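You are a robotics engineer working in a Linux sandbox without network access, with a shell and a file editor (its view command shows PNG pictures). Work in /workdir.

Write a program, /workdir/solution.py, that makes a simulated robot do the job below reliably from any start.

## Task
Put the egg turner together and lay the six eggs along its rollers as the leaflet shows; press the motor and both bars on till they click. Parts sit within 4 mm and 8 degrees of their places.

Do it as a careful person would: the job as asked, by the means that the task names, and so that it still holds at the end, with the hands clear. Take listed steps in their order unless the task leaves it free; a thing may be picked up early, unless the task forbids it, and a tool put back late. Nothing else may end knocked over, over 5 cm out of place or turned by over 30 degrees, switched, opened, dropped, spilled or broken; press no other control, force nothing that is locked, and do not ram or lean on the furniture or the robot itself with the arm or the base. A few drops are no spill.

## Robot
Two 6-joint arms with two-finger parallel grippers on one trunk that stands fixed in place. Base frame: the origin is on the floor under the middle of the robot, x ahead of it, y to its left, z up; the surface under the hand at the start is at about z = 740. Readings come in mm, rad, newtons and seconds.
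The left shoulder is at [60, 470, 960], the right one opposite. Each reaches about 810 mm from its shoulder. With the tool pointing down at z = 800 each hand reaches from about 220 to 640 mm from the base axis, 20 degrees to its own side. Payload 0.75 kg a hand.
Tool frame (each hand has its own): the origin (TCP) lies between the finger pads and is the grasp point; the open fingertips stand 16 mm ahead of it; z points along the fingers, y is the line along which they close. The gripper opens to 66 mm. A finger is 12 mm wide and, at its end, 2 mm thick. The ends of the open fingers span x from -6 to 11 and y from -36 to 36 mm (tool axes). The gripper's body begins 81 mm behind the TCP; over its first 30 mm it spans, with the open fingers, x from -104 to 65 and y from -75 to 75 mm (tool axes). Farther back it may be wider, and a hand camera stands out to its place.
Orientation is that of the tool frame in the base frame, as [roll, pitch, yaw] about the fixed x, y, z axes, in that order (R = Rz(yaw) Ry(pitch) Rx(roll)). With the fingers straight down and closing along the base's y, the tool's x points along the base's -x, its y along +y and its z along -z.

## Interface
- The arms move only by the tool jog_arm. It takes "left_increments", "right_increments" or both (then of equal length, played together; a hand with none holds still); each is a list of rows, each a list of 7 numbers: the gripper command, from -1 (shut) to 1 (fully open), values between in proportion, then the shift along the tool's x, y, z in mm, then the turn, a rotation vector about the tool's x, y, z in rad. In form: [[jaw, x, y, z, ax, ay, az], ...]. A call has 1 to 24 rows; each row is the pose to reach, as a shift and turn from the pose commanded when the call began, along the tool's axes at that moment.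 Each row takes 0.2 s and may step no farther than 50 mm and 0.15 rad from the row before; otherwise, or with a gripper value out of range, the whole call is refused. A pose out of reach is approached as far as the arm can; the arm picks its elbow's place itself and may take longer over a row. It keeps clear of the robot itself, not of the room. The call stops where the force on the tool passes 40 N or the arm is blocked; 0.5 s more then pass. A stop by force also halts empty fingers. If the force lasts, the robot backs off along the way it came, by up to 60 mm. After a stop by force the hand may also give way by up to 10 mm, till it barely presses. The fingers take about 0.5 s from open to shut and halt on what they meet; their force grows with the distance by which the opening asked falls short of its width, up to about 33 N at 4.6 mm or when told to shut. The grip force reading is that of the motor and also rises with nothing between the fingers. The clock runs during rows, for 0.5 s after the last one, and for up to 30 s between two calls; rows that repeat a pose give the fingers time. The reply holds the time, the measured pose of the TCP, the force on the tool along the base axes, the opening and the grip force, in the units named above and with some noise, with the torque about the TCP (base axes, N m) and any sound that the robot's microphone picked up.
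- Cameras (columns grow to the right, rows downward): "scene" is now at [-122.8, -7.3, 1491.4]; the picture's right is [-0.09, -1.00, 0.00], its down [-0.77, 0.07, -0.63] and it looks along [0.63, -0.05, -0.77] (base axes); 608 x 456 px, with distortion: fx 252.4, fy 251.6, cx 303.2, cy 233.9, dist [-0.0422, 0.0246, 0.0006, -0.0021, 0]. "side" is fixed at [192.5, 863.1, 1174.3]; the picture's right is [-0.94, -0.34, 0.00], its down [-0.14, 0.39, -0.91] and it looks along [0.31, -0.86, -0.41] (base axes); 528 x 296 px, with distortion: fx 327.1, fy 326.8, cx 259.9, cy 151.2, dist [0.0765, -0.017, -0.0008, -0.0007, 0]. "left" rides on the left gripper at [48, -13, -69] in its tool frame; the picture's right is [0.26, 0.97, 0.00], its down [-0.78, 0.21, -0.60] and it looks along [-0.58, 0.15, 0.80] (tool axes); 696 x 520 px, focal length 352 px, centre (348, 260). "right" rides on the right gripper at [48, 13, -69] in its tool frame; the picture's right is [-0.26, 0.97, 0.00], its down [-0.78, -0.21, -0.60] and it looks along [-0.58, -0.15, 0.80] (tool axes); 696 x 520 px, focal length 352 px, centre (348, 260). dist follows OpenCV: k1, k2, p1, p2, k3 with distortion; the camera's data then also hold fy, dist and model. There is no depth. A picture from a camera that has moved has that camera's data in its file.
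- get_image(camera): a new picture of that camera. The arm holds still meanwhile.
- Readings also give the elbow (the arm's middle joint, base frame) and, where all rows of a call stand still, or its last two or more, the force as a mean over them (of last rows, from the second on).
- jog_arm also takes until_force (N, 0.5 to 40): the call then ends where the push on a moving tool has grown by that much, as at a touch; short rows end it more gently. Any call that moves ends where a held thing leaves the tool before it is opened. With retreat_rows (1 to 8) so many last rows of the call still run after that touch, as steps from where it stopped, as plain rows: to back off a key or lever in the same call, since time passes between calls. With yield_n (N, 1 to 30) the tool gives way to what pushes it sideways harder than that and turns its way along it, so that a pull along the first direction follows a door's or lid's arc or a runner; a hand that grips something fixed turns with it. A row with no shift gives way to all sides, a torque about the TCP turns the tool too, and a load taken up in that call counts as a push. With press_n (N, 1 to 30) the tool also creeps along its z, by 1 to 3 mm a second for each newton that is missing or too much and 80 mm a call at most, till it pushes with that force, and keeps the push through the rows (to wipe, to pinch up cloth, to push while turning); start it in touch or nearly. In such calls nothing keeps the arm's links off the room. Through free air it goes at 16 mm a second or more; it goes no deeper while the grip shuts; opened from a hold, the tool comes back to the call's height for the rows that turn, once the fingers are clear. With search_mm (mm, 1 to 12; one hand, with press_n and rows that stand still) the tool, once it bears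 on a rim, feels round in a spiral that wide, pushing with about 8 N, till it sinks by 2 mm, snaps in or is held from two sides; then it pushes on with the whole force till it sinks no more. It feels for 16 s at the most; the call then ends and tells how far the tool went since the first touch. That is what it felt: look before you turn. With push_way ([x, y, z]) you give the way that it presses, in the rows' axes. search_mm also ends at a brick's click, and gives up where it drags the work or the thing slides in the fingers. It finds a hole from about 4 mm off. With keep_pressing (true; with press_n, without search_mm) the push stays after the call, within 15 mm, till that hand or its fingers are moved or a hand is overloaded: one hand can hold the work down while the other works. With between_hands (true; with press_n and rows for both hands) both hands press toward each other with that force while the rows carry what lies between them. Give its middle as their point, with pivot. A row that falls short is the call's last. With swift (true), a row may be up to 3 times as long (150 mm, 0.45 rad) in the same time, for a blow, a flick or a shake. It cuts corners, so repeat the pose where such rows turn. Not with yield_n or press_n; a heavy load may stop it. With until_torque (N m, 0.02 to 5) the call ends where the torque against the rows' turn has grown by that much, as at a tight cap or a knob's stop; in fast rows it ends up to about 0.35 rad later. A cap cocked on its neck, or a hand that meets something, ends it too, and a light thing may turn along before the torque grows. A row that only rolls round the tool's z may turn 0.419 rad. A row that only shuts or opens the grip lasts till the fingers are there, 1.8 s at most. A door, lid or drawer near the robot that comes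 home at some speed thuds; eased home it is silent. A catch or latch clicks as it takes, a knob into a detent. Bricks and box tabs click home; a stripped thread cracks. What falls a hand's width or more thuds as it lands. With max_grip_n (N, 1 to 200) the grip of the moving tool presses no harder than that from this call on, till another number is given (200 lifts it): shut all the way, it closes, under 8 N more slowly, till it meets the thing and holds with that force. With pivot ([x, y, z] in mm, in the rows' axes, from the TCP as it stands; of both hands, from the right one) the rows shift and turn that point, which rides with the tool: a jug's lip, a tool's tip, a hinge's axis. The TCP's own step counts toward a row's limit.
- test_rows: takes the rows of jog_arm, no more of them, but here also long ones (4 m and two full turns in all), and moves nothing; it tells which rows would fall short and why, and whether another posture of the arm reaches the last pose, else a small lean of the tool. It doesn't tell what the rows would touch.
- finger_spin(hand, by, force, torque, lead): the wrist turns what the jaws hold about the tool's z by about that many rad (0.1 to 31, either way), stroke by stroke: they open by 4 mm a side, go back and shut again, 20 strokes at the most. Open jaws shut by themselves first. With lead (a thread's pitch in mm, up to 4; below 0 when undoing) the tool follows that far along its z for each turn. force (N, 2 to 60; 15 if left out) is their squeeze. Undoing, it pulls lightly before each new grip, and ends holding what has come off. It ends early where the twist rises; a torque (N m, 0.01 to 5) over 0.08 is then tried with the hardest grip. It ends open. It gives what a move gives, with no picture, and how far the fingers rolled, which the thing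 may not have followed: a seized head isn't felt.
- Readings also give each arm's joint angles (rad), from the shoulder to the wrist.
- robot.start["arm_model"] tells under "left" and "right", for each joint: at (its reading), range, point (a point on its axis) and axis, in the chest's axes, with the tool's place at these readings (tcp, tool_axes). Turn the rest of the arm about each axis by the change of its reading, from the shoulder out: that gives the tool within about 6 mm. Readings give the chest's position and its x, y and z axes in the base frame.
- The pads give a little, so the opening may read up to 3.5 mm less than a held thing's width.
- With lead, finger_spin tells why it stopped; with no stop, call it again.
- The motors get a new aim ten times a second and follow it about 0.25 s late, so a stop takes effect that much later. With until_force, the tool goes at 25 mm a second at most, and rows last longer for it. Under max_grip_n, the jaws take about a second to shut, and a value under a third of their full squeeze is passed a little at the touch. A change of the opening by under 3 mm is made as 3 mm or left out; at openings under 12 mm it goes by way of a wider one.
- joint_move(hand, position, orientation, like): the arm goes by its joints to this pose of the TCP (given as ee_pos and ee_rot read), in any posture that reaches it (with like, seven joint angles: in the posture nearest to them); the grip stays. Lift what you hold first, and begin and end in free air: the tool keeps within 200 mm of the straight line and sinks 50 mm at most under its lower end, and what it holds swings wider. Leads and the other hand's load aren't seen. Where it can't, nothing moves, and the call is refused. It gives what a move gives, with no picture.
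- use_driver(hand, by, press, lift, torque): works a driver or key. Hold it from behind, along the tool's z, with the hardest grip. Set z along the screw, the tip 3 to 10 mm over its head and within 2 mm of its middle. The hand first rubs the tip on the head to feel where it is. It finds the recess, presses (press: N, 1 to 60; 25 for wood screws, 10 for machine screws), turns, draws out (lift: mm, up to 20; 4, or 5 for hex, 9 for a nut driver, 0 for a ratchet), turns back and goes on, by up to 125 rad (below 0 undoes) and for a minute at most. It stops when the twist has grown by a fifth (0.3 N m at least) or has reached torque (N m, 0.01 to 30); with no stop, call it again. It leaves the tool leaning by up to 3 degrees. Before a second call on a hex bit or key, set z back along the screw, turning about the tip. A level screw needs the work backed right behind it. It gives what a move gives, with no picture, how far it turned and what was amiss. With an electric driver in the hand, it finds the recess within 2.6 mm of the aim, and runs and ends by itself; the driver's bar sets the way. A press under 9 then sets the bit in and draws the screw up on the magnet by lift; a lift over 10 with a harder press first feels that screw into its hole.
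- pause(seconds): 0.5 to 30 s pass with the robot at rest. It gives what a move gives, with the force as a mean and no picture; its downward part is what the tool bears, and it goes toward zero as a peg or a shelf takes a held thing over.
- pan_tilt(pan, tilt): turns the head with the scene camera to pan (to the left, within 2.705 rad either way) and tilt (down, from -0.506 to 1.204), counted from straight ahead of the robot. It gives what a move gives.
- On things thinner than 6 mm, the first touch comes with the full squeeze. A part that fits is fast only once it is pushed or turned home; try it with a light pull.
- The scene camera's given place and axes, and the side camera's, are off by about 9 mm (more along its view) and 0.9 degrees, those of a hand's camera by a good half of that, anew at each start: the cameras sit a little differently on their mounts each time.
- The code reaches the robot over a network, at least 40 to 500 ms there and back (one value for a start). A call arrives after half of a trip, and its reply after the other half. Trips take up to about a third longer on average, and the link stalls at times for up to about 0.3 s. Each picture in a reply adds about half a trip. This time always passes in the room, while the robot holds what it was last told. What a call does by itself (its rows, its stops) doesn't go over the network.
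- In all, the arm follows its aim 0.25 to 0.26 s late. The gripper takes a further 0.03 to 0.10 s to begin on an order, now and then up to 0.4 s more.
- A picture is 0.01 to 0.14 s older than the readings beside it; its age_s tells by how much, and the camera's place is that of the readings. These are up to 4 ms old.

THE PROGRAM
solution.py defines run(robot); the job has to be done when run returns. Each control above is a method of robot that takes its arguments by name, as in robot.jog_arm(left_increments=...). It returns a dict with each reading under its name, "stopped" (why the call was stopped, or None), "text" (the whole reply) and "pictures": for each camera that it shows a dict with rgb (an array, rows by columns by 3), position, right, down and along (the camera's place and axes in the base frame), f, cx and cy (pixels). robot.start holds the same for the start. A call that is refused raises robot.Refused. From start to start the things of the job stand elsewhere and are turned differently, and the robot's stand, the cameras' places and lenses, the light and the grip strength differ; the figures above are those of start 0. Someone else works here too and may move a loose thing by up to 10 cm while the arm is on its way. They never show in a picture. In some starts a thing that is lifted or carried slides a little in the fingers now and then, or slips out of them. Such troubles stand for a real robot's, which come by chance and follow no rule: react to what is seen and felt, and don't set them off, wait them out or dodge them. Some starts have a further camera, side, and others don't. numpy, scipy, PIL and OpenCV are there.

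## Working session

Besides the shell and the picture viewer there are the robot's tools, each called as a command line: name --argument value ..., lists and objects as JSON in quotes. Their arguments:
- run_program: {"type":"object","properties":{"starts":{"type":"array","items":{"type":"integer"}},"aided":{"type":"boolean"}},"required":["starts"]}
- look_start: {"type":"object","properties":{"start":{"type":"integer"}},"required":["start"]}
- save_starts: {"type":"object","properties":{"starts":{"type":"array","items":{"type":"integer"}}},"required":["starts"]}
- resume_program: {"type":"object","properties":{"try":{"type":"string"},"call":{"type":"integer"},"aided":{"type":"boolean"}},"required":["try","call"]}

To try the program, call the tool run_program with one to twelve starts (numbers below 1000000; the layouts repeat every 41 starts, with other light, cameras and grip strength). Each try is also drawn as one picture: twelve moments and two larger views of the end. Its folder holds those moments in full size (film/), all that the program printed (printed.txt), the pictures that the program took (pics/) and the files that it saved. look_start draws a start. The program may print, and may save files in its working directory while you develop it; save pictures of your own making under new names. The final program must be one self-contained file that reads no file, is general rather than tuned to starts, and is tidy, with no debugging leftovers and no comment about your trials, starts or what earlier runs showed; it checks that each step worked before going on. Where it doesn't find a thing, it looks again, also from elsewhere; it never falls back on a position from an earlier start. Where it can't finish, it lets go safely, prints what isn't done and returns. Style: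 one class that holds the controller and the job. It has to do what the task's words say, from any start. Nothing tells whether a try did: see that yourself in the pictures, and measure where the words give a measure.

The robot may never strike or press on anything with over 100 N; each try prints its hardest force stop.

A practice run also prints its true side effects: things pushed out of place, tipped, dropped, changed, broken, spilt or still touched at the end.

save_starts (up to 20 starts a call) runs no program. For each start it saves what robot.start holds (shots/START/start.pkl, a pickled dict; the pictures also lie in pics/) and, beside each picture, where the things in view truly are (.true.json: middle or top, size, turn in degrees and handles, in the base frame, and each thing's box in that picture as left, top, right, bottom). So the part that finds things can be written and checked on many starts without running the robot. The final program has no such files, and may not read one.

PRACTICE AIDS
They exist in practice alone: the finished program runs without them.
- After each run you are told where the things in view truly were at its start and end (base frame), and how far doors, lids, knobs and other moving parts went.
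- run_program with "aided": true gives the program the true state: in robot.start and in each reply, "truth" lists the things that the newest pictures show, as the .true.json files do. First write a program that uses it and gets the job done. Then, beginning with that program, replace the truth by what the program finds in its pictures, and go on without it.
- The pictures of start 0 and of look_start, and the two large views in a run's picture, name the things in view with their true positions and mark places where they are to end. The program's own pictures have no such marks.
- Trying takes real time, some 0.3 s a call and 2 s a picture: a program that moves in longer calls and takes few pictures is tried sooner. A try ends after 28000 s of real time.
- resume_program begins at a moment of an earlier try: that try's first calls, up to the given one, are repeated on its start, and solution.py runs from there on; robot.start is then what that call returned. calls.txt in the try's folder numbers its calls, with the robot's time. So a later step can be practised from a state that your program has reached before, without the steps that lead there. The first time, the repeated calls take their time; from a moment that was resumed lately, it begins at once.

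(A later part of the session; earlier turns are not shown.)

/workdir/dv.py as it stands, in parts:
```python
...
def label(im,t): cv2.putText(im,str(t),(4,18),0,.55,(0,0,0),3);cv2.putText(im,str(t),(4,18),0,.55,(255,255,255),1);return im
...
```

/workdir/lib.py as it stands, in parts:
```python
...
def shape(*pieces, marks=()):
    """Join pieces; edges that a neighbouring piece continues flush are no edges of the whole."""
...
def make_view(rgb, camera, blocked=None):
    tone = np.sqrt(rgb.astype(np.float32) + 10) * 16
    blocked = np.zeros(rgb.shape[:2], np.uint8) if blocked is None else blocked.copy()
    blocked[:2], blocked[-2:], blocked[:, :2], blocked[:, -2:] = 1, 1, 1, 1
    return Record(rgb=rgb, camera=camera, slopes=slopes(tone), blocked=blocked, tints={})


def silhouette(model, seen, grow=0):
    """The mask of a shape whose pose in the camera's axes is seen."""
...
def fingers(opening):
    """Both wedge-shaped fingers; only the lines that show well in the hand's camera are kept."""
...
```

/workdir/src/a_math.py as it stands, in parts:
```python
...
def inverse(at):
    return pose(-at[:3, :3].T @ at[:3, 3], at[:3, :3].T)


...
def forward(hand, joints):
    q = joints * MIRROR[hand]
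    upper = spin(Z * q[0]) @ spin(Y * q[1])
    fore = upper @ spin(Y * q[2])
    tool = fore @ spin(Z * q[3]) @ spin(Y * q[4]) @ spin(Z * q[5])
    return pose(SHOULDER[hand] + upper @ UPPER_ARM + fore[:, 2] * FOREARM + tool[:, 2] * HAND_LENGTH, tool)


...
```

```bash
cd /workdir && cat src/d_models.py src/e_colour.py src/m_arm.py dv.py solution.py
```

```text
# ---------------------------------------------------------------- the gripper

MOUNT = {"left": pose((49.5, -12.7, -69.9), spin((-0.5442, -0.4188, 1.2636))),
         "right": pose((48.3, 13.2, -69.9), spin((-0.4484, -0.5826, 1.7584)))}
FULL_OPENING = 66.0
PAD = np.array([3.5, 0, 16])


def stroke(start, end, count):
    start, end = np.array(start, float), np.array(end, float)
    return np.array([(start + (end - start) * (i + 0.5) / count, unit(end - start)) for i in range(count)])


@lru_cache(maxsize=None)
def fingers(opening):
    """Both wedge-shaped fingers; only the lines that show well in the hand's camera are kept."""
    pieces, marks = [], []
    for side in (-1, 1):
        points = np.array([(-1.5, 0, 15.24), (8.52, 0, 15.48), (-1.5, 1.55, 15.24), (8.52, 1.55, 15.48),
                           (-20.88, 5.37, -39.24), (18.88, 5.56, -38.28), (-20.88, 26, -39.24), (18.88, 26, -38.28),
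                           (2.22, 1.76, -2.22), (-10.88, 5.37, -39.0), (9.26, 5.56, -38.51)])
        points = (points + Y * opening / 2) * [1, side, 1]
        marks += [stroke(points[a], points[b], count)
                  for a, b, count in ((0, 1, 20), (1, 3, 3), (0, 4, 40), (1, 5, 40), (3, 7, 40), (8, 9, 24), (8, 10, 24))]
        root = [(x, side * (opening / 2 + y), z) for x, z in ((-21, -38), (19, -38), (-30, -81), (32, -50), (36, -81))
                for y in (5, 36)]
        pieces += [convex(points[:8]), convex(root)]
    for piece in pieces:
        piece.edges = piece.edges[:0]
    return shape(*pieces, marks=marks)


# ---------------------------------------------------------------- the parts, each in its own axes

AXLE_HEIGHT, GEAR_LINE = 28.0, 58.4
SLOTS = -70.0 + 28 * np.arange(7)
MOTOR_SLOT = -98.0
TUBE = (95.2, 74.2)
FAR_PEGS = ((GEAR_LINE, -122.2, 44.7), (GEAR_LINE, 122.2, 44.7))
NEAR_PEGS = ((-104.3, -91.2, 36.9), (-104.3, 119.2, 36.9))


def build_frame():
    floor = 8.5
    pieces = [box((-115.2, 115), (-132.1, 132.1), (0, floor))]
    for xs, ends, slots in (((-106.3, -100.2), (-91, 119), SLOTS[::2]), ((45.3, 51.5), (-115.2, 115.2), SLOTS),
                            ((65.3, 71.5), (-115.2, 115.2), [MOTOR_SLOT, *SLOTS])):
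        cuts = [ends[0], *(y + side for y in slots for side in (-4.45, 4.45)), ends[1]]
        pieces.append(box(xs, ends, (floor, 24.5)))
        pieces += [box(xs, cuts[k:k + 2], (24.5, 36.3)) for k in range(0, len(cuts), 2)]
    for x, y, z in FAR_PEGS + NEAR_PEGS:
        pieces += [box((x - 7.85, x + 7.85), (y - 7, y + 7), (floor, z)),
                   lathe([(0, 3.8), (9.8, 3.8), (11.3, 2.3)], upright(x, y, z))]
    pieces.append(lathe([(floor, 10), (34.3, 10)], upright(*TUBE), rims=[(34.3, 6.2), (32.4, 4.3)]))
    pieces += [box(xs, ys, (floor, 14)) for xs, ys in (((71.5, 113.6), (-124.3, -120.5)), ((71.5, 113.6), (-75.5, -71.7)),
                                                      ((109.8, 113.6), (-124.3, -71.7)))]
    return shape(*pieces)


FRAME = build_frame()


# ---------------------------------------------------------------- colour maps (0 to 1)

def ramp(value, low, high):
    return np.clip((value - low) / (high - low), 0, 1)


def colour_map(view, name):
    if name not in view.tints:
        red, green, blue = cv2.split(cv2.GaussianBlur(view.rgb.astype(np.float32), (0, 0), 0.8) + 4)
        view.tints[name] = COLOURS[name](red, green, blue).astype(np.float32)
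    return view.tints[name]


def tint(view, name):
    return slopes(colour_map(view, name) * 100, 1.2)


COLOURS = {
    "dark": lambda r, g, b: np.exp(-(np.maximum(r, np.maximum(g, b)) / 58) ** 2),
    "yellow": lambda r, g, b: ramp(1 - b / g, 0.45, 0.6) * ramp(g / r, 0.55, 0.65) * ramp(r / g, 0.8, 0.9),
}


def blobs(view, name, least):
    """Pixel lists of the patches of a colour, largest first."""
    mask = ((colour_map(view, name) > 0.5) & (view.blocked == 0)).astype(np.uint8)
    count, labels, stats, _ = cv2.connectedComponentsWithStats(mask)
    order = [k for k in np.argsort(-stats[:, 4]) if k and stats[k, 4] >= least]
    return [np.argwhere(labels == k)[:, ::-1].astype(float) for k in order]


def on_plane(view, spots, height):
    rays = np.concatenate([(spots - CENTRE) / FOCAL, np.ones_like(spots[..., :1])], -1) @ view.camera[:3, :3].T
    return view.camera[:3, 3] + rays * (height - view.camera[2, 3]) / np.minimum(rays[..., 2:], -0.05)


# ---------------------------------------------------------------- controller and job

def leaning(tilt, toward, heading):
    """Tool axes: fingers down with the camera's side toward heading, then tilted toward an azimuth."""
    return spin(np.array([np.sin(toward), -np.cos(toward), 0]) * tilt) @ spin(Z * heading) @ np.diag([1.0, -1, -1])


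ATTITUDES = np.array([pose(axes=leaning(*np.radians(angles))) for angles in product(
    range(0, 46, 9), range(0, 360, 30), range(0, 360, 15)) if angles[0] or not angles[1]])
CLEAR_HEIGHT = TABLE + 125


class Trouble(Exception):
    """A step did not work out."""


class EggTurner:
    def __init__(self, robot):
        self.robot = robot
        self.arms = {hand: Record(zero=np.zeros(6), mount=MOUNT[hand], sense=np.zeros(6), learned=np.zeros((2, 6)),
                                  jaw=1.0, held=None, command=None) for hand in HANDS}
        self.frame = None
        self.sounds = ""
        self.take_readings(robot.start)

    # ------------------------------------------------------------ moving

    def take_readings(self, reply):
        for hand, arm in self.arms.items():
            axes = Rotation.from_euler("xyz", reply[f"{hand}_ee_rot"]).as_matrix()
            arm.read = backward(hand, pose(reply[f"{hand}_ee_pos"], axes))
            arm.opening = reply[f"{hand}_grip_width"]
            arm.force = np.array(reply.get(f"{hand}_mean force", reply[f"{hand}_ft_force"]))

    def tool(self, hand):
        """Where the tool truly is."""
        return forward(hand, self.arms[hand].read + self.arms[hand].zero)

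    def take_command(self, hand):
        """Make the commanded pose a known one by a short joint move in free air."""
        arm = self.arms[hand]
        joints = arm.read - np.eye(6)[1] * 0.04
        at = forward(hand, joints)
        self.take_readings(self.robot.joint_move(
            hand=hand, position=at[:3, 3].tolist(), orientation=Rotation.from_matrix(at[:3, :3]).as_euler("xyz").tolist(),
            like=np.insert(joints, 2, 0).tolist()))
        arm.command = joints

    def play(self, hand, commands, **options):
        """Send joint commands as rows of tool poses. Returns whether they all ran."""
        arm = self.arms[hand]
        rows = []
        for start, end in zip([arm.command, *commands], commands):
            end = np.clip(end, LOWEST, HIGHEST)
            start = rows[-1] if rows else start
            step = jacobian(hand, (start + end) / 2) @ (end - start)
            count = int(max(np.linalg.norm(step[:3]) / 44, np.linalg.norm(step[3:]) / 0.135, np.abs(end - start).max() / 0.2))
            rows += list(np.linspace(start, end, count + 2)[1:])
        for batch in np.array_split(rows, (len(rows) + 23) // 24):
            back = inverse(forward(hand, arm.command))
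            steps = [back @ forward(hand, joints) for joints in batch]
            increments = [[arm.jaw, *step[:3, 3].tolist(), *turn_of(step).tolist()] for step in steps]
            reply = self.robot.jog_arm(**{f"{hand}_increments": increments}, **options)
            self.take_readings(reply)
            self.sounds += reply["text"].lower()
            arm.command = arm.read.copy() if reply["stopped"] else batch[-1]
            if reply["stopped"]:
                return False
        return True

    def follow(self, hand, path, touch=False):
        """Follow true joint angles, allowing for sag and friction, and learn from where the arm comes to rest."""
        arm = self.arms[hand]
        last, commands = arm.read, []

        def command_for(joints):
            share = (arm.sense + 1) / 2
            return joints - lag(hand, joints, arm.sense) - share * arm.learned[1] - (1 - share) * arm.learned[0]

        path = np.array(path) - arm.zero
        early = path[min(2, len(path) - 1)] - last
        sense = np.clip(arm.sense + early / 0.004, -1, 1)
        if abs(sense[1] - arm.sense[1]) > 1:
            arm.sense = sense
            commands.append(command_for(last))
        for joints in path:
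            arm.sense = np.clip(arm.sense + (joints - last) / 0.004, -1, 1)
            commands.append(command_for(joints))
            last = joints
        if not self.play(hand, commands + commands[-1:]):
            raise Trouble(f"the {hand} arm was stopped")
        if not touch:
            miss = np.clip(arm.read - last, -0.012, 0.012) * 0.75
            miss[1] *= abs(arm.sense[1]) > 0.9
            share = np.array([1 - arm.sense, 1 + arm.sense]) / 2
            arm.learned = np.clip(arm.learned + miss * share / (share ** 2).sum(0), -0.02, 0.02)

    def glide(self, hand, target, speed=12.0, touch=False):
        """Move in a straight line, by at most speed mm a row, and slow down at the end."""
        start = self.tool(hand)
        step = offset(start, target)
        length = max(np.linalg.norm(step[:3]), 150 * np.linalg.norm(step[3:]), 0.01)
        left = [0.0]
        while left[-1] + min(speed, 1.2 + 0.5 * left[-1]) < length:
            left.append(left[-1] + min(speed, 1.2 + 0.5 * left[-1]))
        path = backward(hand, np.array([nudged(start, step * (1 - rest / length)) for rest in left[::-1]]))
        if np.isnan(path).any():
            raise Trouble(f"the {hand} arm cannot reach that far")
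        self.follow(hand, path, touch)

    def travel(self, hand, target):
        """Swing through free air to a pose, never sinking below the straight line."""
        arm = self.arms[hand]
        start, end = arm.read + arm.zero, backward(hand, target)
        count = int(np.abs(end - start) @ [14, 10, 8, 5, 5, 6]) + 3
        shares = np.linspace(0, 1, count + 1)[1:]
        shares = 0.4 * shares + 0.6 * (1 - np.cos(np.pi * shares)) / 2
        path = []
        for share, height in zip(shares, np.interp(shares, (0, 1), (self.tool(hand)[2, 3], target[2, 3]))):
            joints = start + (end - start) * share
            at = forward(hand, joints)
            raised = backward(hand, shifted(at, Z * max(height - at[2, 3], 0)))
            path.append(joints if np.isnan(raised).any() else raised)
        arm.learned *= 0.6
        self.follow(hand, path)

    def rise(self, hand, height):
        """Lift straight up, drawing in toward the shoulder where the arm is too short for that."""
        now = self.tool(hand)
        if now[2, 3] < height - 5:
            self.glide(hand, self.above(hand, now, height), speed=20)

    @staticmethod
    def above(hand, at, height):
        at = shifted(at, Z * max(height - at[2, 3], 0))
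        inward = unit((SHOULDER[hand] - at[:3, 3]) * [1, 1, 0])
        for _ in range(40):
            if backward(hand, at)[2] > 0.4:
                break
            at = shifted(at, inward * 3)
        return at

    def go(self, hand, target):
        """Go to a pose over the top of everything on the table."""
        self.park(HANDS[hand == "left"])
        self.rise(hand, CLEAR_HEIGHT)
        self.travel(hand, self.above(hand, target, CLEAR_HEIGHT))
        if target[2, 3] < CLEAR_HEIGHT:
            self.glide(hand, target, speed=20)

    def park(self, hand):
        rest = pose((300, np.sign(SHOULDER[hand][1]) * 500, TABLE + 250), leaning(0, 0, np.pi))
        if np.linalg.norm(self.tool(hand)[:3, 3] - rest[:3, 3]) > 60:
            self.rise(hand, CLEAR_HEIGHT)
            self.travel(hand, rest)

    # ------------------------------------------------------------ looking

    def look(self, hand):
        arm = self.arms[hand]
        picture = self.robot.get_image(camera=hand)["pictures"][hand]
        axes = Rotation.from_matrix(np.c_[picture["right"], picture["down"], picture["along"]]).as_matrix()
        arm.read = backward(hand, pose(picture["position"], axes) @ inverse(MOUNT[hand]))
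        blocked = silhouette(fingers(round(arm.opening)), inverse(arm.mount), grow=4)
        view = make_view(picture["rgb"], self.tool(hand) @ arm.mount, blocked)
        view.hand, view.read = hand, arm.read
        return view

    def vantage(self, hand, target, away, wish):
        """A tool pose near the wished attitude from which the target shows above the fingers."""
        spot = apply(self.arms[hand].mount, unit(np.array([0, -0.42, 1])) * away)
        tools = ATTITUDES.copy()
        tools[:, :3, 3] = target - ATTITUDES[:, :3, :3] @ spot
        tools[:, 2, 3] = np.maximum(tools[:, 2, 3], CLEAR_HEIGHT)
        cost = strain(hand, tools) + 3 * (3 - np.einsum("nij,ij->n", tools[:, :3, :3], wish))
        if not np.isfinite(cost.min()):
            nearer = target + 20 * unit((SHOULDER[hand] - target) * [1, 1, 0])
            return self.vantage(hand, nearer, away, wish)
        return tools[cost.argmin()]

    # ------------------------------------------------------------ calibration

    def calibrate_mount(self, hand, views):
        """Find how the camera sits on the gripper from where it sees the open fingers."""
        model, found = fingers(round(self.arms[hand].opening)), []
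        loose = (5, 5, 6, 0.006, 0.006, 0.006)
        for view in views:
            bare = make_view(view.rgb, MOUNT[hand])
            starts = [np.eye(4), *(pose(way * 7) for way in (X, -X, Z, -Z))] if not found else [found[-1].at]
            tries = [fit(model, start, bare, loose, (40, 20, 10), tint=tint(bare, "dark"), prior=np.eye(4)).at
                     for start in starts] + starts
            best = max((fit(model, at, bare, loose, (10, 5, 3), prior=np.eye(4)) for at in tries), key=lambda r: r.score)
            if best.score > 0.8:
                found.append(best)
        if found:
            self.arms[hand].mount = inverse(screw(np.median([offset(np.eye(4), r.at) for r in found], 0))) @ MOUNT[hand]
        return bool(found)

    @staticmethod
    def find_frame(view, near=None):
        """Fit the frame to a picture from afar, starting at its yellow patch and at an earlier guess."""
        starts = [] if near is None else [near]
        for patch in blobs(view, "yellow", 6000)[:1]:
            corners = on_plane(view, cv2.convexHull(patch.astype(np.float32))[:, 0], TABLE + 15)
            starts.append(pose([*(corners.min(0) + corners.max(0))[:2] / 2, TABLE]))
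        results = [Record(score=0, at=near)]
        for start in starts:
            rough = fit(FRAME, start, view, (25, 25, 15, 0.1, 0.1, 0.1), (80, 60, 40, 20, 10), tint=tint(view, "yellow"))
            results.append(fit(FRAME, rough.at, view, (10, 10, 10, 0.05, 0.05, 0.05), (8, 4, 3)))
        return max(results, key=lambda r: r.score)

    def solve_arms(self, sightings):
        """Find the joints' zero errors and the frame's place that agree with all sightings of the frame."""
        def frame_at(values):
            return pose((*values[12:14], TABLE), spin(Z * values[14]))

        def misses(values):
            out = [values[:12] / 0.05, values[14:] / 0.03]
            for hand, read, seen, weight in sightings:
                camera = forward(hand, read + values[6 * HANDS.index(hand):][:6]) @ self.arms[hand].mount
                out.append(weight @ offset(frame_at(values), camera @ seen))
            return np.concatenate(out)

        start = np.r_[self.arms["left"].zero, self.arms["right"].zero, self.frame[:2, 3], 0]
        values = least_squares(misses, start, loss="soft_l1", x_scale="jac").x
        self.arms["left"].zero, self.arms["right"].zero, self.frame = values[:6], values[6:12], frame_at(values)

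    def calibrate(self):
        """Let each hand look at the frame from several sides, and correct its readings by what it sees."""
        sightings = []
        for hand in HANDS:
            self.take_command(hand)
        for hand in HANDS[::-1]:
            side, views, good = np.sign(SHOULDER[hand][1]), [], 0
            for shift in (0, 150, -150):
                self.go(hand, self.vantage(hand, np.array([470, side * 40 + shift, TABLE]), 340, leaning(0, 0, side * 1.9)))
                views.append(self.look(hand))
                if self.calibrate_mount(hand, views):
                    views[-1].camera = self.tool(hand) @ self.arms[hand].mount
                    views[-1].blocked = silhouette(fingers(FULL_OPENING), inverse(self.arms[hand].mount), grow=4)
                found = self.find_frame(views[-1], self.frame)
                if found.at is not None:
                    self.frame = self.frame if sightings else pose((*found.at[:2, 3], TABLE))
                    break
            else:
                raise Trouble("the frame is not to be seen")
            stations = ((330, 0, 0, 110), (300, 20, -60, 180), (230, 20, 0, 45), (200, 25, -100, 120),
                        (210, 0, 0, 200), (190, 30, -20, 150), (280, 10, 0, 70), (260, 10, -60, 150))
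            for away, tilt, toward, heading in stations:
                wish = leaning(*np.radians([tilt, side * toward, side * heading]))
                self.go(hand, self.vantage(hand, self.frame[:3, 3] + Y * side * (330 - away) / 3, away, wish))
                view = self.look(hand)
                views.append(view)
                found = self.find_frame(view, self.frame)
                if found.score > 0.68:
                    spread = np.linalg.inv(found.information) + np.diag([0.3] * 3 + [0.001] * 3) ** 2
                    sightings.append((hand, view.read, inverse(view.camera) @ found.at,
                                      np.linalg.cholesky(np.linalg.inv(spread)).T))
                    self.solve_arms(sightings)
                    good += 1
                if good == 6:
                    break
            if good < 3 or not self.calibrate_mount(hand, views):
                raise Trouble(f"the {hand} camera could not be calibrated")
            self.solve_arms(sightings)
import pickle,numpy as np,cv2,time
from lib import *
from mont import mont
np.set_printoptions(precision=2,suppress=True,linewidth=170)
def draw(view,items,s=1.0,gamma=.7,crop=None,others=()):
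    im=cv2.resize((255*(view.rgb/255.)**gamma).astype(np.uint8),None,fx=s,fy=s,interpolation=cv2.INTER_CUBIC)
    allu=[]
    for m,at in items:
        l=contour(m,at,view,others,most=100000);u=(l.spots+.5)*s-.5;t=l.normals[:,::-1]*[1,-1];allu.append(u)
        for a,b in zip(u,t): cv2.line(im,tuple(np.round((a-b*1.2)*16).astype(int).tolist()),tuple(np.round((a+b*1.2)*16).astype(int).tolist()),(0,60,255) if im[int(a[1]),int(a[0])].sum()>250 else (0,255,255),1,cv2.LINE_AA,4)
    if crop:
        u=np.concatenate(allu); c=((u.min(0)+u.max(0))/2).astype(int) if len(u) else np.array([348*s,260*s],int)
        x=int(np.clip(c[0]-crop//2,0,im.shape[1]-crop));y=int(np.clip(c[1]-crop//2,0,im.shape[0]-crop));im=im[y:y+crop,x:x+crop]
    return np.ascontiguousarray(im)
def label(im,t): cv2.putText(im,str(t),(4,18),0,.55,(0,0,0),3);cv2.putText(im,str(t),(4,18),0,.55,(255,255,255),1);return im
def ba(make,g,free,obs,reach,its=3,prior=1.,loose=(30,30,30,.3,.3,.3),verbose=True):
    """obs: list of dict(view, at, key, pre=fn(g) optional, make optional). Observations with the same key share a pose correction (in camera axes)."""
    keys=sorted({o['key'] for o in obs});n=len(free)+6*len(keys);M=[]
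    cache={}
    def mod(o,k):
        kk=(o.get('arg'),k)
        if kk not in cache:
            gg=g if k is None else {**g,k:g[k]+1e-2}
            cache[kk]=make(gg,o['arg']) if 'arg' in o else make(gg)
        return cache[kk]
    for o in obs:
        v=o['view'];m=mod(o,None);l=contour(m,o['at'],v,o.get('others',()),most=2000)
        if len(l.index)<8: continue
        w,s=edge_profiles(v,l,reach);ah=apply(l.seen,l.points);J=[]
        P0=outline(m,l.eye)[0]
        for k in free:
            P=outline(mod(o,k),l.eye)[0]
            if len(P)!=len(P0): J.append(np.zeros(len(ah)));continue
            d=P[l.index]-l.points; d[np.linalg.norm(d,axis=1)>1.5]=0
            J.append(((pixels(apply(l.seen,l.points+d))-l.spots)*l.normals).sum(1)/1e-2)
        push=np.c_[l.normals,-(l.normals*ah[:,:2]).sum(1)/ah[:,2]]*FOCAL/ah[:,2:]
        J=np.c_[np.array(J).T.reshape(len(ah),-1),push,np.cross(ah-[0,0,100],push)]
        M.append((np.r_[np.arange(len(free)),len(free)+6*keys.index(o['key'])+np.arange(6)].astype(int),J,w,s,o))
    x=np.zeros(n);K=np.diag(np.r_[np.full(len(free),prior),np.tile(1/np.square(loose),len(keys))])
    for sp in np.geomspace(reach/1.6,max(reach/4,.8),8):
        H=K.copy();b=-K@x;sc=[]
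        for ix,J,w,s,o in M:
            now=J@x[ix];t,wt=matches(w,s,now,sp);H[np.ix_(ix,ix)]+=J.T@(J*wt[:,None]);b[ix]+=J.T@(wt*(t-now))
            o['score']=np.minimum((s*(np.abs(w-now[:,None])<1.3)).max(1)/.3,1).mean();sc.append(o['score'])
        x+=np.linalg.solve(H,b)
    for o in obs:
        d=x[len(free)+6*keys.index(o['key']):][:6];C=o['view'].camera@pose((0,0,100));o['at']=C@screw(d)@inverse(C)@o['at']
    g={**g,**{k:g[k]+x[i] for i,k in enumerate(free)}}
    if verbose:print(reach,round(np.mean(sc),3),{k:round(float(g[k]),2) for k in free})
    return g
MOUNT={'left':pose((49.5,-12.7,-69.9),Rotation.from_matrix(np.array([[.2565,.9666,0],[-.7753,.206,-.597],[-.5772,.153,.8022]]).T).as_matrix()),
'right':pose((48.3,13.2,-69.9),Rotation.from_matrix(np.array([[-.2552,.9669,0],[-.7758,-.2046,-.5969],[-.5771,-.1528,.8022]]).T).as_matrix())}
import sys; sys.path.insert(0,'/workdir')
from dv import *
import lib
def run(robot):
    e=EggTurner(robot);V=[];look=e.look;tag=['cal']
    def lk(h):
        v=look(h);V.append(dict(tag=tag[0],hand=h,read=v.read,rgb=cv2.imencode('.png',v.rgb)[1],opening=e.arms[h].opening));return v
    e.look=lk;ff=e.find_frame
    def f2(v,n=None):
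        r=ff(v,n);print(v.hand,round(r.score,2),None if r.at is None else offset(pose((0,0,740)),r.at)*[1,1,1,57,57,57]);return r
    e.find_frame=f2
    try:
        t=time.time();e.calibrate();print(time.time()-t,e.frame[:3,3],turn_of(e.frame)*57,[(np.degrees(a.zero),a.mount[:3,3]) for a in e.arms.values()])
        tag[0]='survey'
        for h in('left','right'):
            side=np.sign(SHOULDER[h][1])
            for y in (20,170,320,470,620):
                e.go(h,e.vantage(h,np.array([490,side*y,TABLE]),330,leaning(.2,side*np.pi/2,side*np.pi/2)));e.look(h)
        tr=robot.start['truth'];done=set()
        if CLOSE:
          y0=e.frame[1,3];tr=tr+[dict(name='blue',centre=[280,y0+300,747]),dict(name='rack',centre=[450,y0+280,760]),dict(name='grack',centre=[580,y0+280,760]),dict(name='board',centre=[500,y0-260,745]),dict(name='stand',centre=[350,y0-310,750])]
          for h in('right','left'):
            for t in sorted(tr,key=lambda t:np.hypot(*(t['centre'][:2]-SHOULDER[h][:2]))):
                c=np.array(t['centre'],float)
                if t['name'] in done or (c[1]>e.frame[1,3]+100)!=(h=='left'):continue
                done.add(t['name']);tag[0]=t['name']
                for hd,tl in((180,0),(90,15),(-90,15),(20,25),(140,35)):
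                    T=e.vantage(h,c,250 if 'bar' in t['name'] or t['name'] in('blue','rack','board') else 170,leaning(*np.radians([tl,hd+180,hd])))
                    e.go(h,T);e.look(h)
          tag[0]='gripper';e.park('left');e.park('right')
          for hd in range(-150,151,50):
            e.travel('right',pose((430,-110,930),leaning(0,0,np.radians(hd+200))))
            if hd==-150:
                T=pose((380,160,960),leaning(np.radians(45),np.radians(-80),np.radians(100)));print(backward('left',T));e.travel('left',T)
            e.look('left');V[-1]['other']=e.tool('right')
    finally:
        pickle.dump(dict(views=V,arms=e.arms and {h:(a.zero,a.mount) for h,a in e.arms.items()},frame=e.frame,truth=robot.start['truth']),open('data.pkl','wb'))
CLOSE=True
```

```bash
cd /workdir && cat mont.py && cat > ld.py <<'E'
from dv import *
def load(path):
    D=pickle.load(open(path,'rb'));V=[]
    for d in D['views']:
        h=d['hand'];z,m=D['arms'][h]
        rgb=cv2.imdecode(d['rgb'],1)
        v=Record(rgb=rgb,camera=forward(h,d['read']+z)@m,hand=h,tag=d['tag'],opening=d['opening'],mount=m,other=d.get('other'),read=d['read'])
        V.append(v)
    return D,V
def full(v):
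    w=make_view(v.rgb,v.camera,silhouette(fingers(round(v.opening)),inverse(v.mount),grow=4));w.hand=v.hand;w.tag=v.tag;w.mount=v.mount;w.opening=v.opening;return w
def show(ims,name,cols=3):
    h=max(i.shape[0] for i in ims);w=max(i.shape[1] for i in ims);rows=(len(ims)+cols-1)//cols
    o=np.zeros((rows*h,cols*w,3),np.uint8)
    for k,i in enumerate(ims):o[k//cols*h:][:i.shape[0],k%cols*w:][:,:i.shape[1]]=i
    cv2.imwrite('/workdir/v/'+name+'.png',o[...,::-1])
def gam(r,g=.7): return (255*(r/255.)**g).astype(np.uint8)
E
python -c "
from ld import *
for s in (2,15):
    D,V=load(f'runs/010_start{s}/data.pkl')
    from collections import Counter
    print(Counter((v.tag,v.hand) for v in V))
    for t in D['truth']:print({k:(np.round(v,1).tolist() if k!='name' and not isinstance(v,(str,dict)) else v) for k,v in t.items()})
    show([label(cv2.resize(v.rgb,None,fx=.55,fy=.55,interpolation=cv2.INTER_AREA),v.hand) for v in V if v.tag=='survey'],f'sv{s}',5)
"
```

```text
import sys
from PIL import Image
def mont(files,out,cols=2,rot=False,scale=1.0):
    ims=[Image.open(f).convert('RGB') if isinstance(f,str) else Image.fromarray(f) for f in files]
    if rot: ims=[i.rotate(180) for i in ims]
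    if scale!=1: ims=[i.resize((int(i.width*scale),int(i.height*scale)),Image.LANCZOS) for i in ims]
    w=max(i.width for i in ims);h=max(i.height for i in ims)
    rows=(len(ims)+cols-1)//cols
    W=Image.new('RGB',(w*cols,h*rows))
    for k,i in enumerate(ims): W.paste(i,((k%cols)*w,(k//cols)*h))
    W.save(out)
if __name__=='__main__':
    mont(sys.argv[5:],sys.argv[1],int(sys.argv[2]),sys.argv[3]=='1',float(sys.argv[4]))
Counter({('cal', 'right'): 7, ('cal', 'left'): 7, ('gripper', 'left'): 7, ('survey', 'left'): 5, ('survey', 'right'): 5, ('pullet egg', 'right'): 5, ('stand', 'right'): 5, ('turner motor', 'right'): 5, ('dial thermometer', 'right'): 5, ('board', 'right'): 5, ('wide gear bar', 'right'): 5, ('idler gear', 'right'): 5, ('blue', 'left'): 5, ('egg roller', 'left'): 5, ('rack', 'left'): 5, ('grack', 'left'): 5})
{'name': 'egg roller', 'centre': [488.0, 473.0, 758.0], 'size': [36.0, 180.0, 36.0], 'yaw': 62.0, 'tilt': 0, 'foot_top_z': [740.0, 776.0]}
{'name': 'egg roller', 'centre': [443.0, 298.0, 768.0], 'size': [36.0, 180.0, 36.0], 'yaw': -90.0, 'tilt': 8, 'foot_top_z': [748.0, 788.0]}
{'name': 'egg roller', 'centre': [443.0, 251.0, 768.0], 'size': [36.0, 180.0, 36.0], 'yaw': -90.0, 'tilt': 8, 'foot_top_z': [748.0, 788.0]}
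{'name': 'egg roller', 'centre': [443.0, 202.0, 768.0], 'size': [36.0, 180.0, 36.0], 'yaw': -90.0, 'tilt': 8, 'foot_top_z': [748.0, 788.0]}
{'name': 'idler gear', 'centre': [580.0, 412.0, 752.0], 'size': [27.0, 27.0, 27.0], 'yaw': 75.0, 'tilt': 57, 'foot_top_z': [730.0, 775.0]}
{'name': 'idler gear', 'centre': [624.0, 87.0, 753.0], 'size': [27.0, 27.0, 27.0], 'yaw': -116.0, 'tilt': 0, 'foot_top_z': [740.0, 767.0]}
{'name': 'idler gear', 'centre': [622.0, 167.0, 753.0], 'size': [27.0, 27.0, 27.0], 'yaw': -127.0, 'tilt': 0, 'foot_top_z': [740.0, 767.0]}
{'name': 'dial thermometer', 'centre': [485.0, -336.0, 766.0], 'size': [40.0, 40.0, 37.0], 'yaw': 165.0, 'tilt': 0, 'foot_top_z': [748.0, 785.0]}
{'name': 'pullet egg', 'centre': [652.0, -112.0, 760.0], 'size': [39.0, 53.0, 39.0], 'yaw': 155.0, 'tilt': 0, 'foot_top_z': [740.0, 779.0]}
{'name': 'pullet egg', 'centre': [482.0, -483.0, 760.0], 'size': [39.0, 53.0, 39.0], 'yaw': 156.0, 'tilt': 0, 'foot_top_z': [740.0, 779.0]}
{'name': 'pullet egg', 'centre': [375.0, -399.0, 760.0], 'size': [39.0, 53.0, 39.0], 'yaw': 82.0, 'tilt': 0, 'foot_top_z': [740.0, 779.0]}
{'name': 'pullet egg', 'centre': [694.0, -351.0, 760.0], 'size': [39.0, 53.0, 39.0], 'yaw': 76.0, 'tilt': 0, 'foot_top_z': [740.0, 779.0]}
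{'name': 'pullet egg', 'centre': [497.0, -207.0, 767.0], 'size': [39.0, 53.0, 39.0], 'yaw': -140.0, 'tilt': 26, 'foot_top_z': [736.0, 798.0]}
{'name': 'pullet egg', 'centre': [463.0, -402.0, 760.0], 'size': [39.0, 53.0, 39.0], 'yaw': 98.0, 'tilt': 0, 'foot_top_z': [740.0, 779.0]}
{'name': 'turner motor', 'centre': [332.0, -231.0, 761.0], 'size': [44.0, 56.0, 42.0], 'yaw': 42.0, 'tilt': 0, 'foot_top_z': [740.0, 782.0]}
{'name': 'wide gear bar', 'centre': [294.0, 11.0, 747.0], 'size': [264.0, 30.0, 15.0], 'yaw': -91.0, 'tilt': 0, 'foot_top_z': [740.0, 755.0]}
Counter({('cal', 'right'): 7, ('cal', 'left'): 7, ('gripper', 'left'): 7, ('survey', 'left'): 5, ('survey', 'right'): 5, ('turner motor', 'right'): 5, ('dial thermometer', 'right'): 5, ('stand', 'right'): 5, ('pullet egg', 'right'): 5, ('wide gear bar', 'right'): 5, ('board', 'right'): 5, ('idler gear', 'right'): 5, ('blue', 'left'): 5, ('egg roller', 'left'): 5, ('rack', 'left'): 5, ('grack', 'left'): 5})
{'name': 'egg roller', 'centre': [512.0, 326.0, 762.0], 'size': [36.0, 180.0, 36.0], 'yaw': -22.0, 'tilt': 4, 'foot_top_z': [738.0, 785.0]}
{'name': 'egg roller', 'centre': [443.0, 198.0, 768.0], 'size': [36.0, 180.0, 36.0], 'yaw': -90.0, 'tilt': 8, 'foot_top_z': [748.0, 788.0]}
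{'name': 'egg roller', 'centre': [443.0, 151.0, 768.0], 'size': [36.0, 180.0, 36.0], 'yaw': -90.0, 'tilt': 8, 'foot_top_z': [748.0, 788.0]}
{'name': 'egg roller', 'centre': [443.0, 102.0, 768.0], 'size': [36.0, 180.0, 36.0], 'yaw': -90.0, 'tilt': 8, 'foot_top_z': [748.0, 788.0]}
{'name': 'idler gear', 'centre': [422.0, 324.0, 753.0], 'size': [27.0, 27.0, 27.0], 'yaw': 95.0, 'tilt': 0, 'foot_top_z': [740.0, 767.0]}
{'name': 'idler gear', 'centre': [696.0, 221.0, 752.0], 'size': [27.0, 27.0, 27.0], 'yaw': 17.0, 'tilt': 49, 'foot_top_z': [732.0, 773.0]}
{'name': 'idler gear', 'centre': [617.0, -112.0, 753.0], 'size': [27.0, 27.0, 27.0], 'yaw': 93.0, 'tilt': 0, 'foot_top_z': [740.0, 767.0]}
{'name': 'dial thermometer', 'centre': [346.0, -472.0, 760.0], 'size': [40.0, 40.0, 37.0], 'yaw': -176.0, 'tilt': 90, 'foot_top_z': [735.0, 785.0]}
{'name': 'pullet egg', 'centre': [462.0, -436.0, 767.0], 'size': [39.0, 53.0, 39.0], 'yaw': 95.0, 'tilt': 14, 'foot_top_z': [741.0, 793.0]}
{'name': 'pullet egg', 'centre': [602.0, -354.0, 759.0], 'size': [39.0, 53.0, 39.0], 'yaw': 135.0, 'tilt': 68, 'foot_top_z': [728.0, 790.0]}
{'name': 'pullet egg', 'centre': [391.0, -303.0, 759.0], 'size': [39.0, 53.0, 39.0], 'yaw': 114.0, 'tilt': 154, 'foot_top_z': [728.0, 790.0]}
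{'name': 'pullet egg', 'centre': [627.0, -207.0, 760.0], 'size': [39.0, 53.0, 39.0], 'yaw': -88.0, 'tilt': 0, 'foot_top_z': [740.0, 779.0]}
{'name': 'pullet egg', 'centre': [366.0, -544.0, 760.0], 'size': [39.0, 53.0, 39.0], 'yaw': 119.0, 'tilt': 0, 'foot_top_z': [740.0, 779.0]}
{'name': 'pullet egg', 'centre': [514.0, -529.0, 760.0], 'size': [39.0, 53.0, 39.0], 'yaw': -112.0, 'tilt': 0, 'foot_top_z': [740.0, 779.0]}
{'name': 'turner motor', 'centre': [305.0, -326.0, 761.0], 'size': [44.0, 56.0, 42.0], 'yaw': -5.0, 'tilt': 0, 'foot_top_z': [740.0, 782.0]}
{'name': 'wide gear bar', 'centre': [279.0, -102.0, 747.0], 'size': [264.0, 30.0, 15.0], 'yaw': -87.0, 'tilt': 0, 'foot_top_z': [740.0, 755.0]}
```

View /workdir/v/sv2.png

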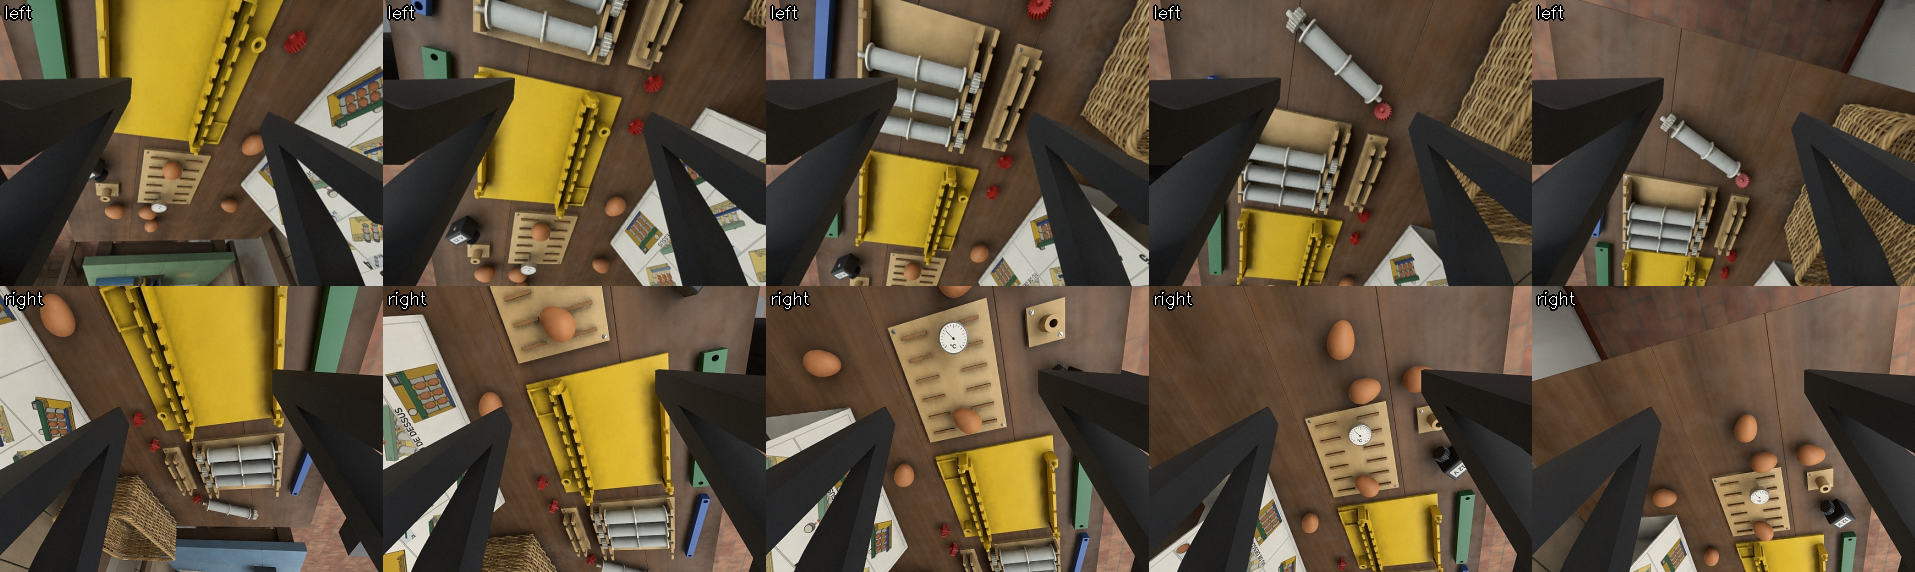

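View /workdir/start0/pics/000_scene.png

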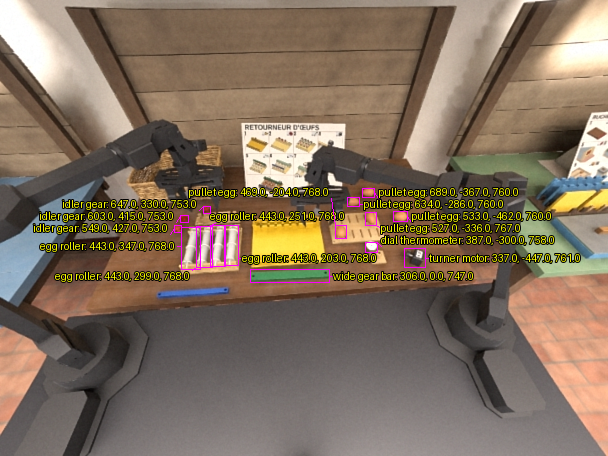

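```bash
cd /workdir && python -c "
from ld import *
D,V=load(f'runs/010_start2/data.pkl');D2,V2=load(f'runs/010_start15/data.pkl')
show([gam(v.rgb,.55) for v in V if v.tag=='gripper'][:6],'a',3)
def crop(v,s=300): return gam(v.rgb[:s,348-s//2-20:348+s//2+20],.6)
show([cv2.resize(crop(v,240),None,fx=1.4,fy=1.4,interpolation=cv2.INTER_CUBIC) for v in V+V2 if v.tag in('turner motor','dial thermometer')],'b',5)
"
```

```text
(no output)
```

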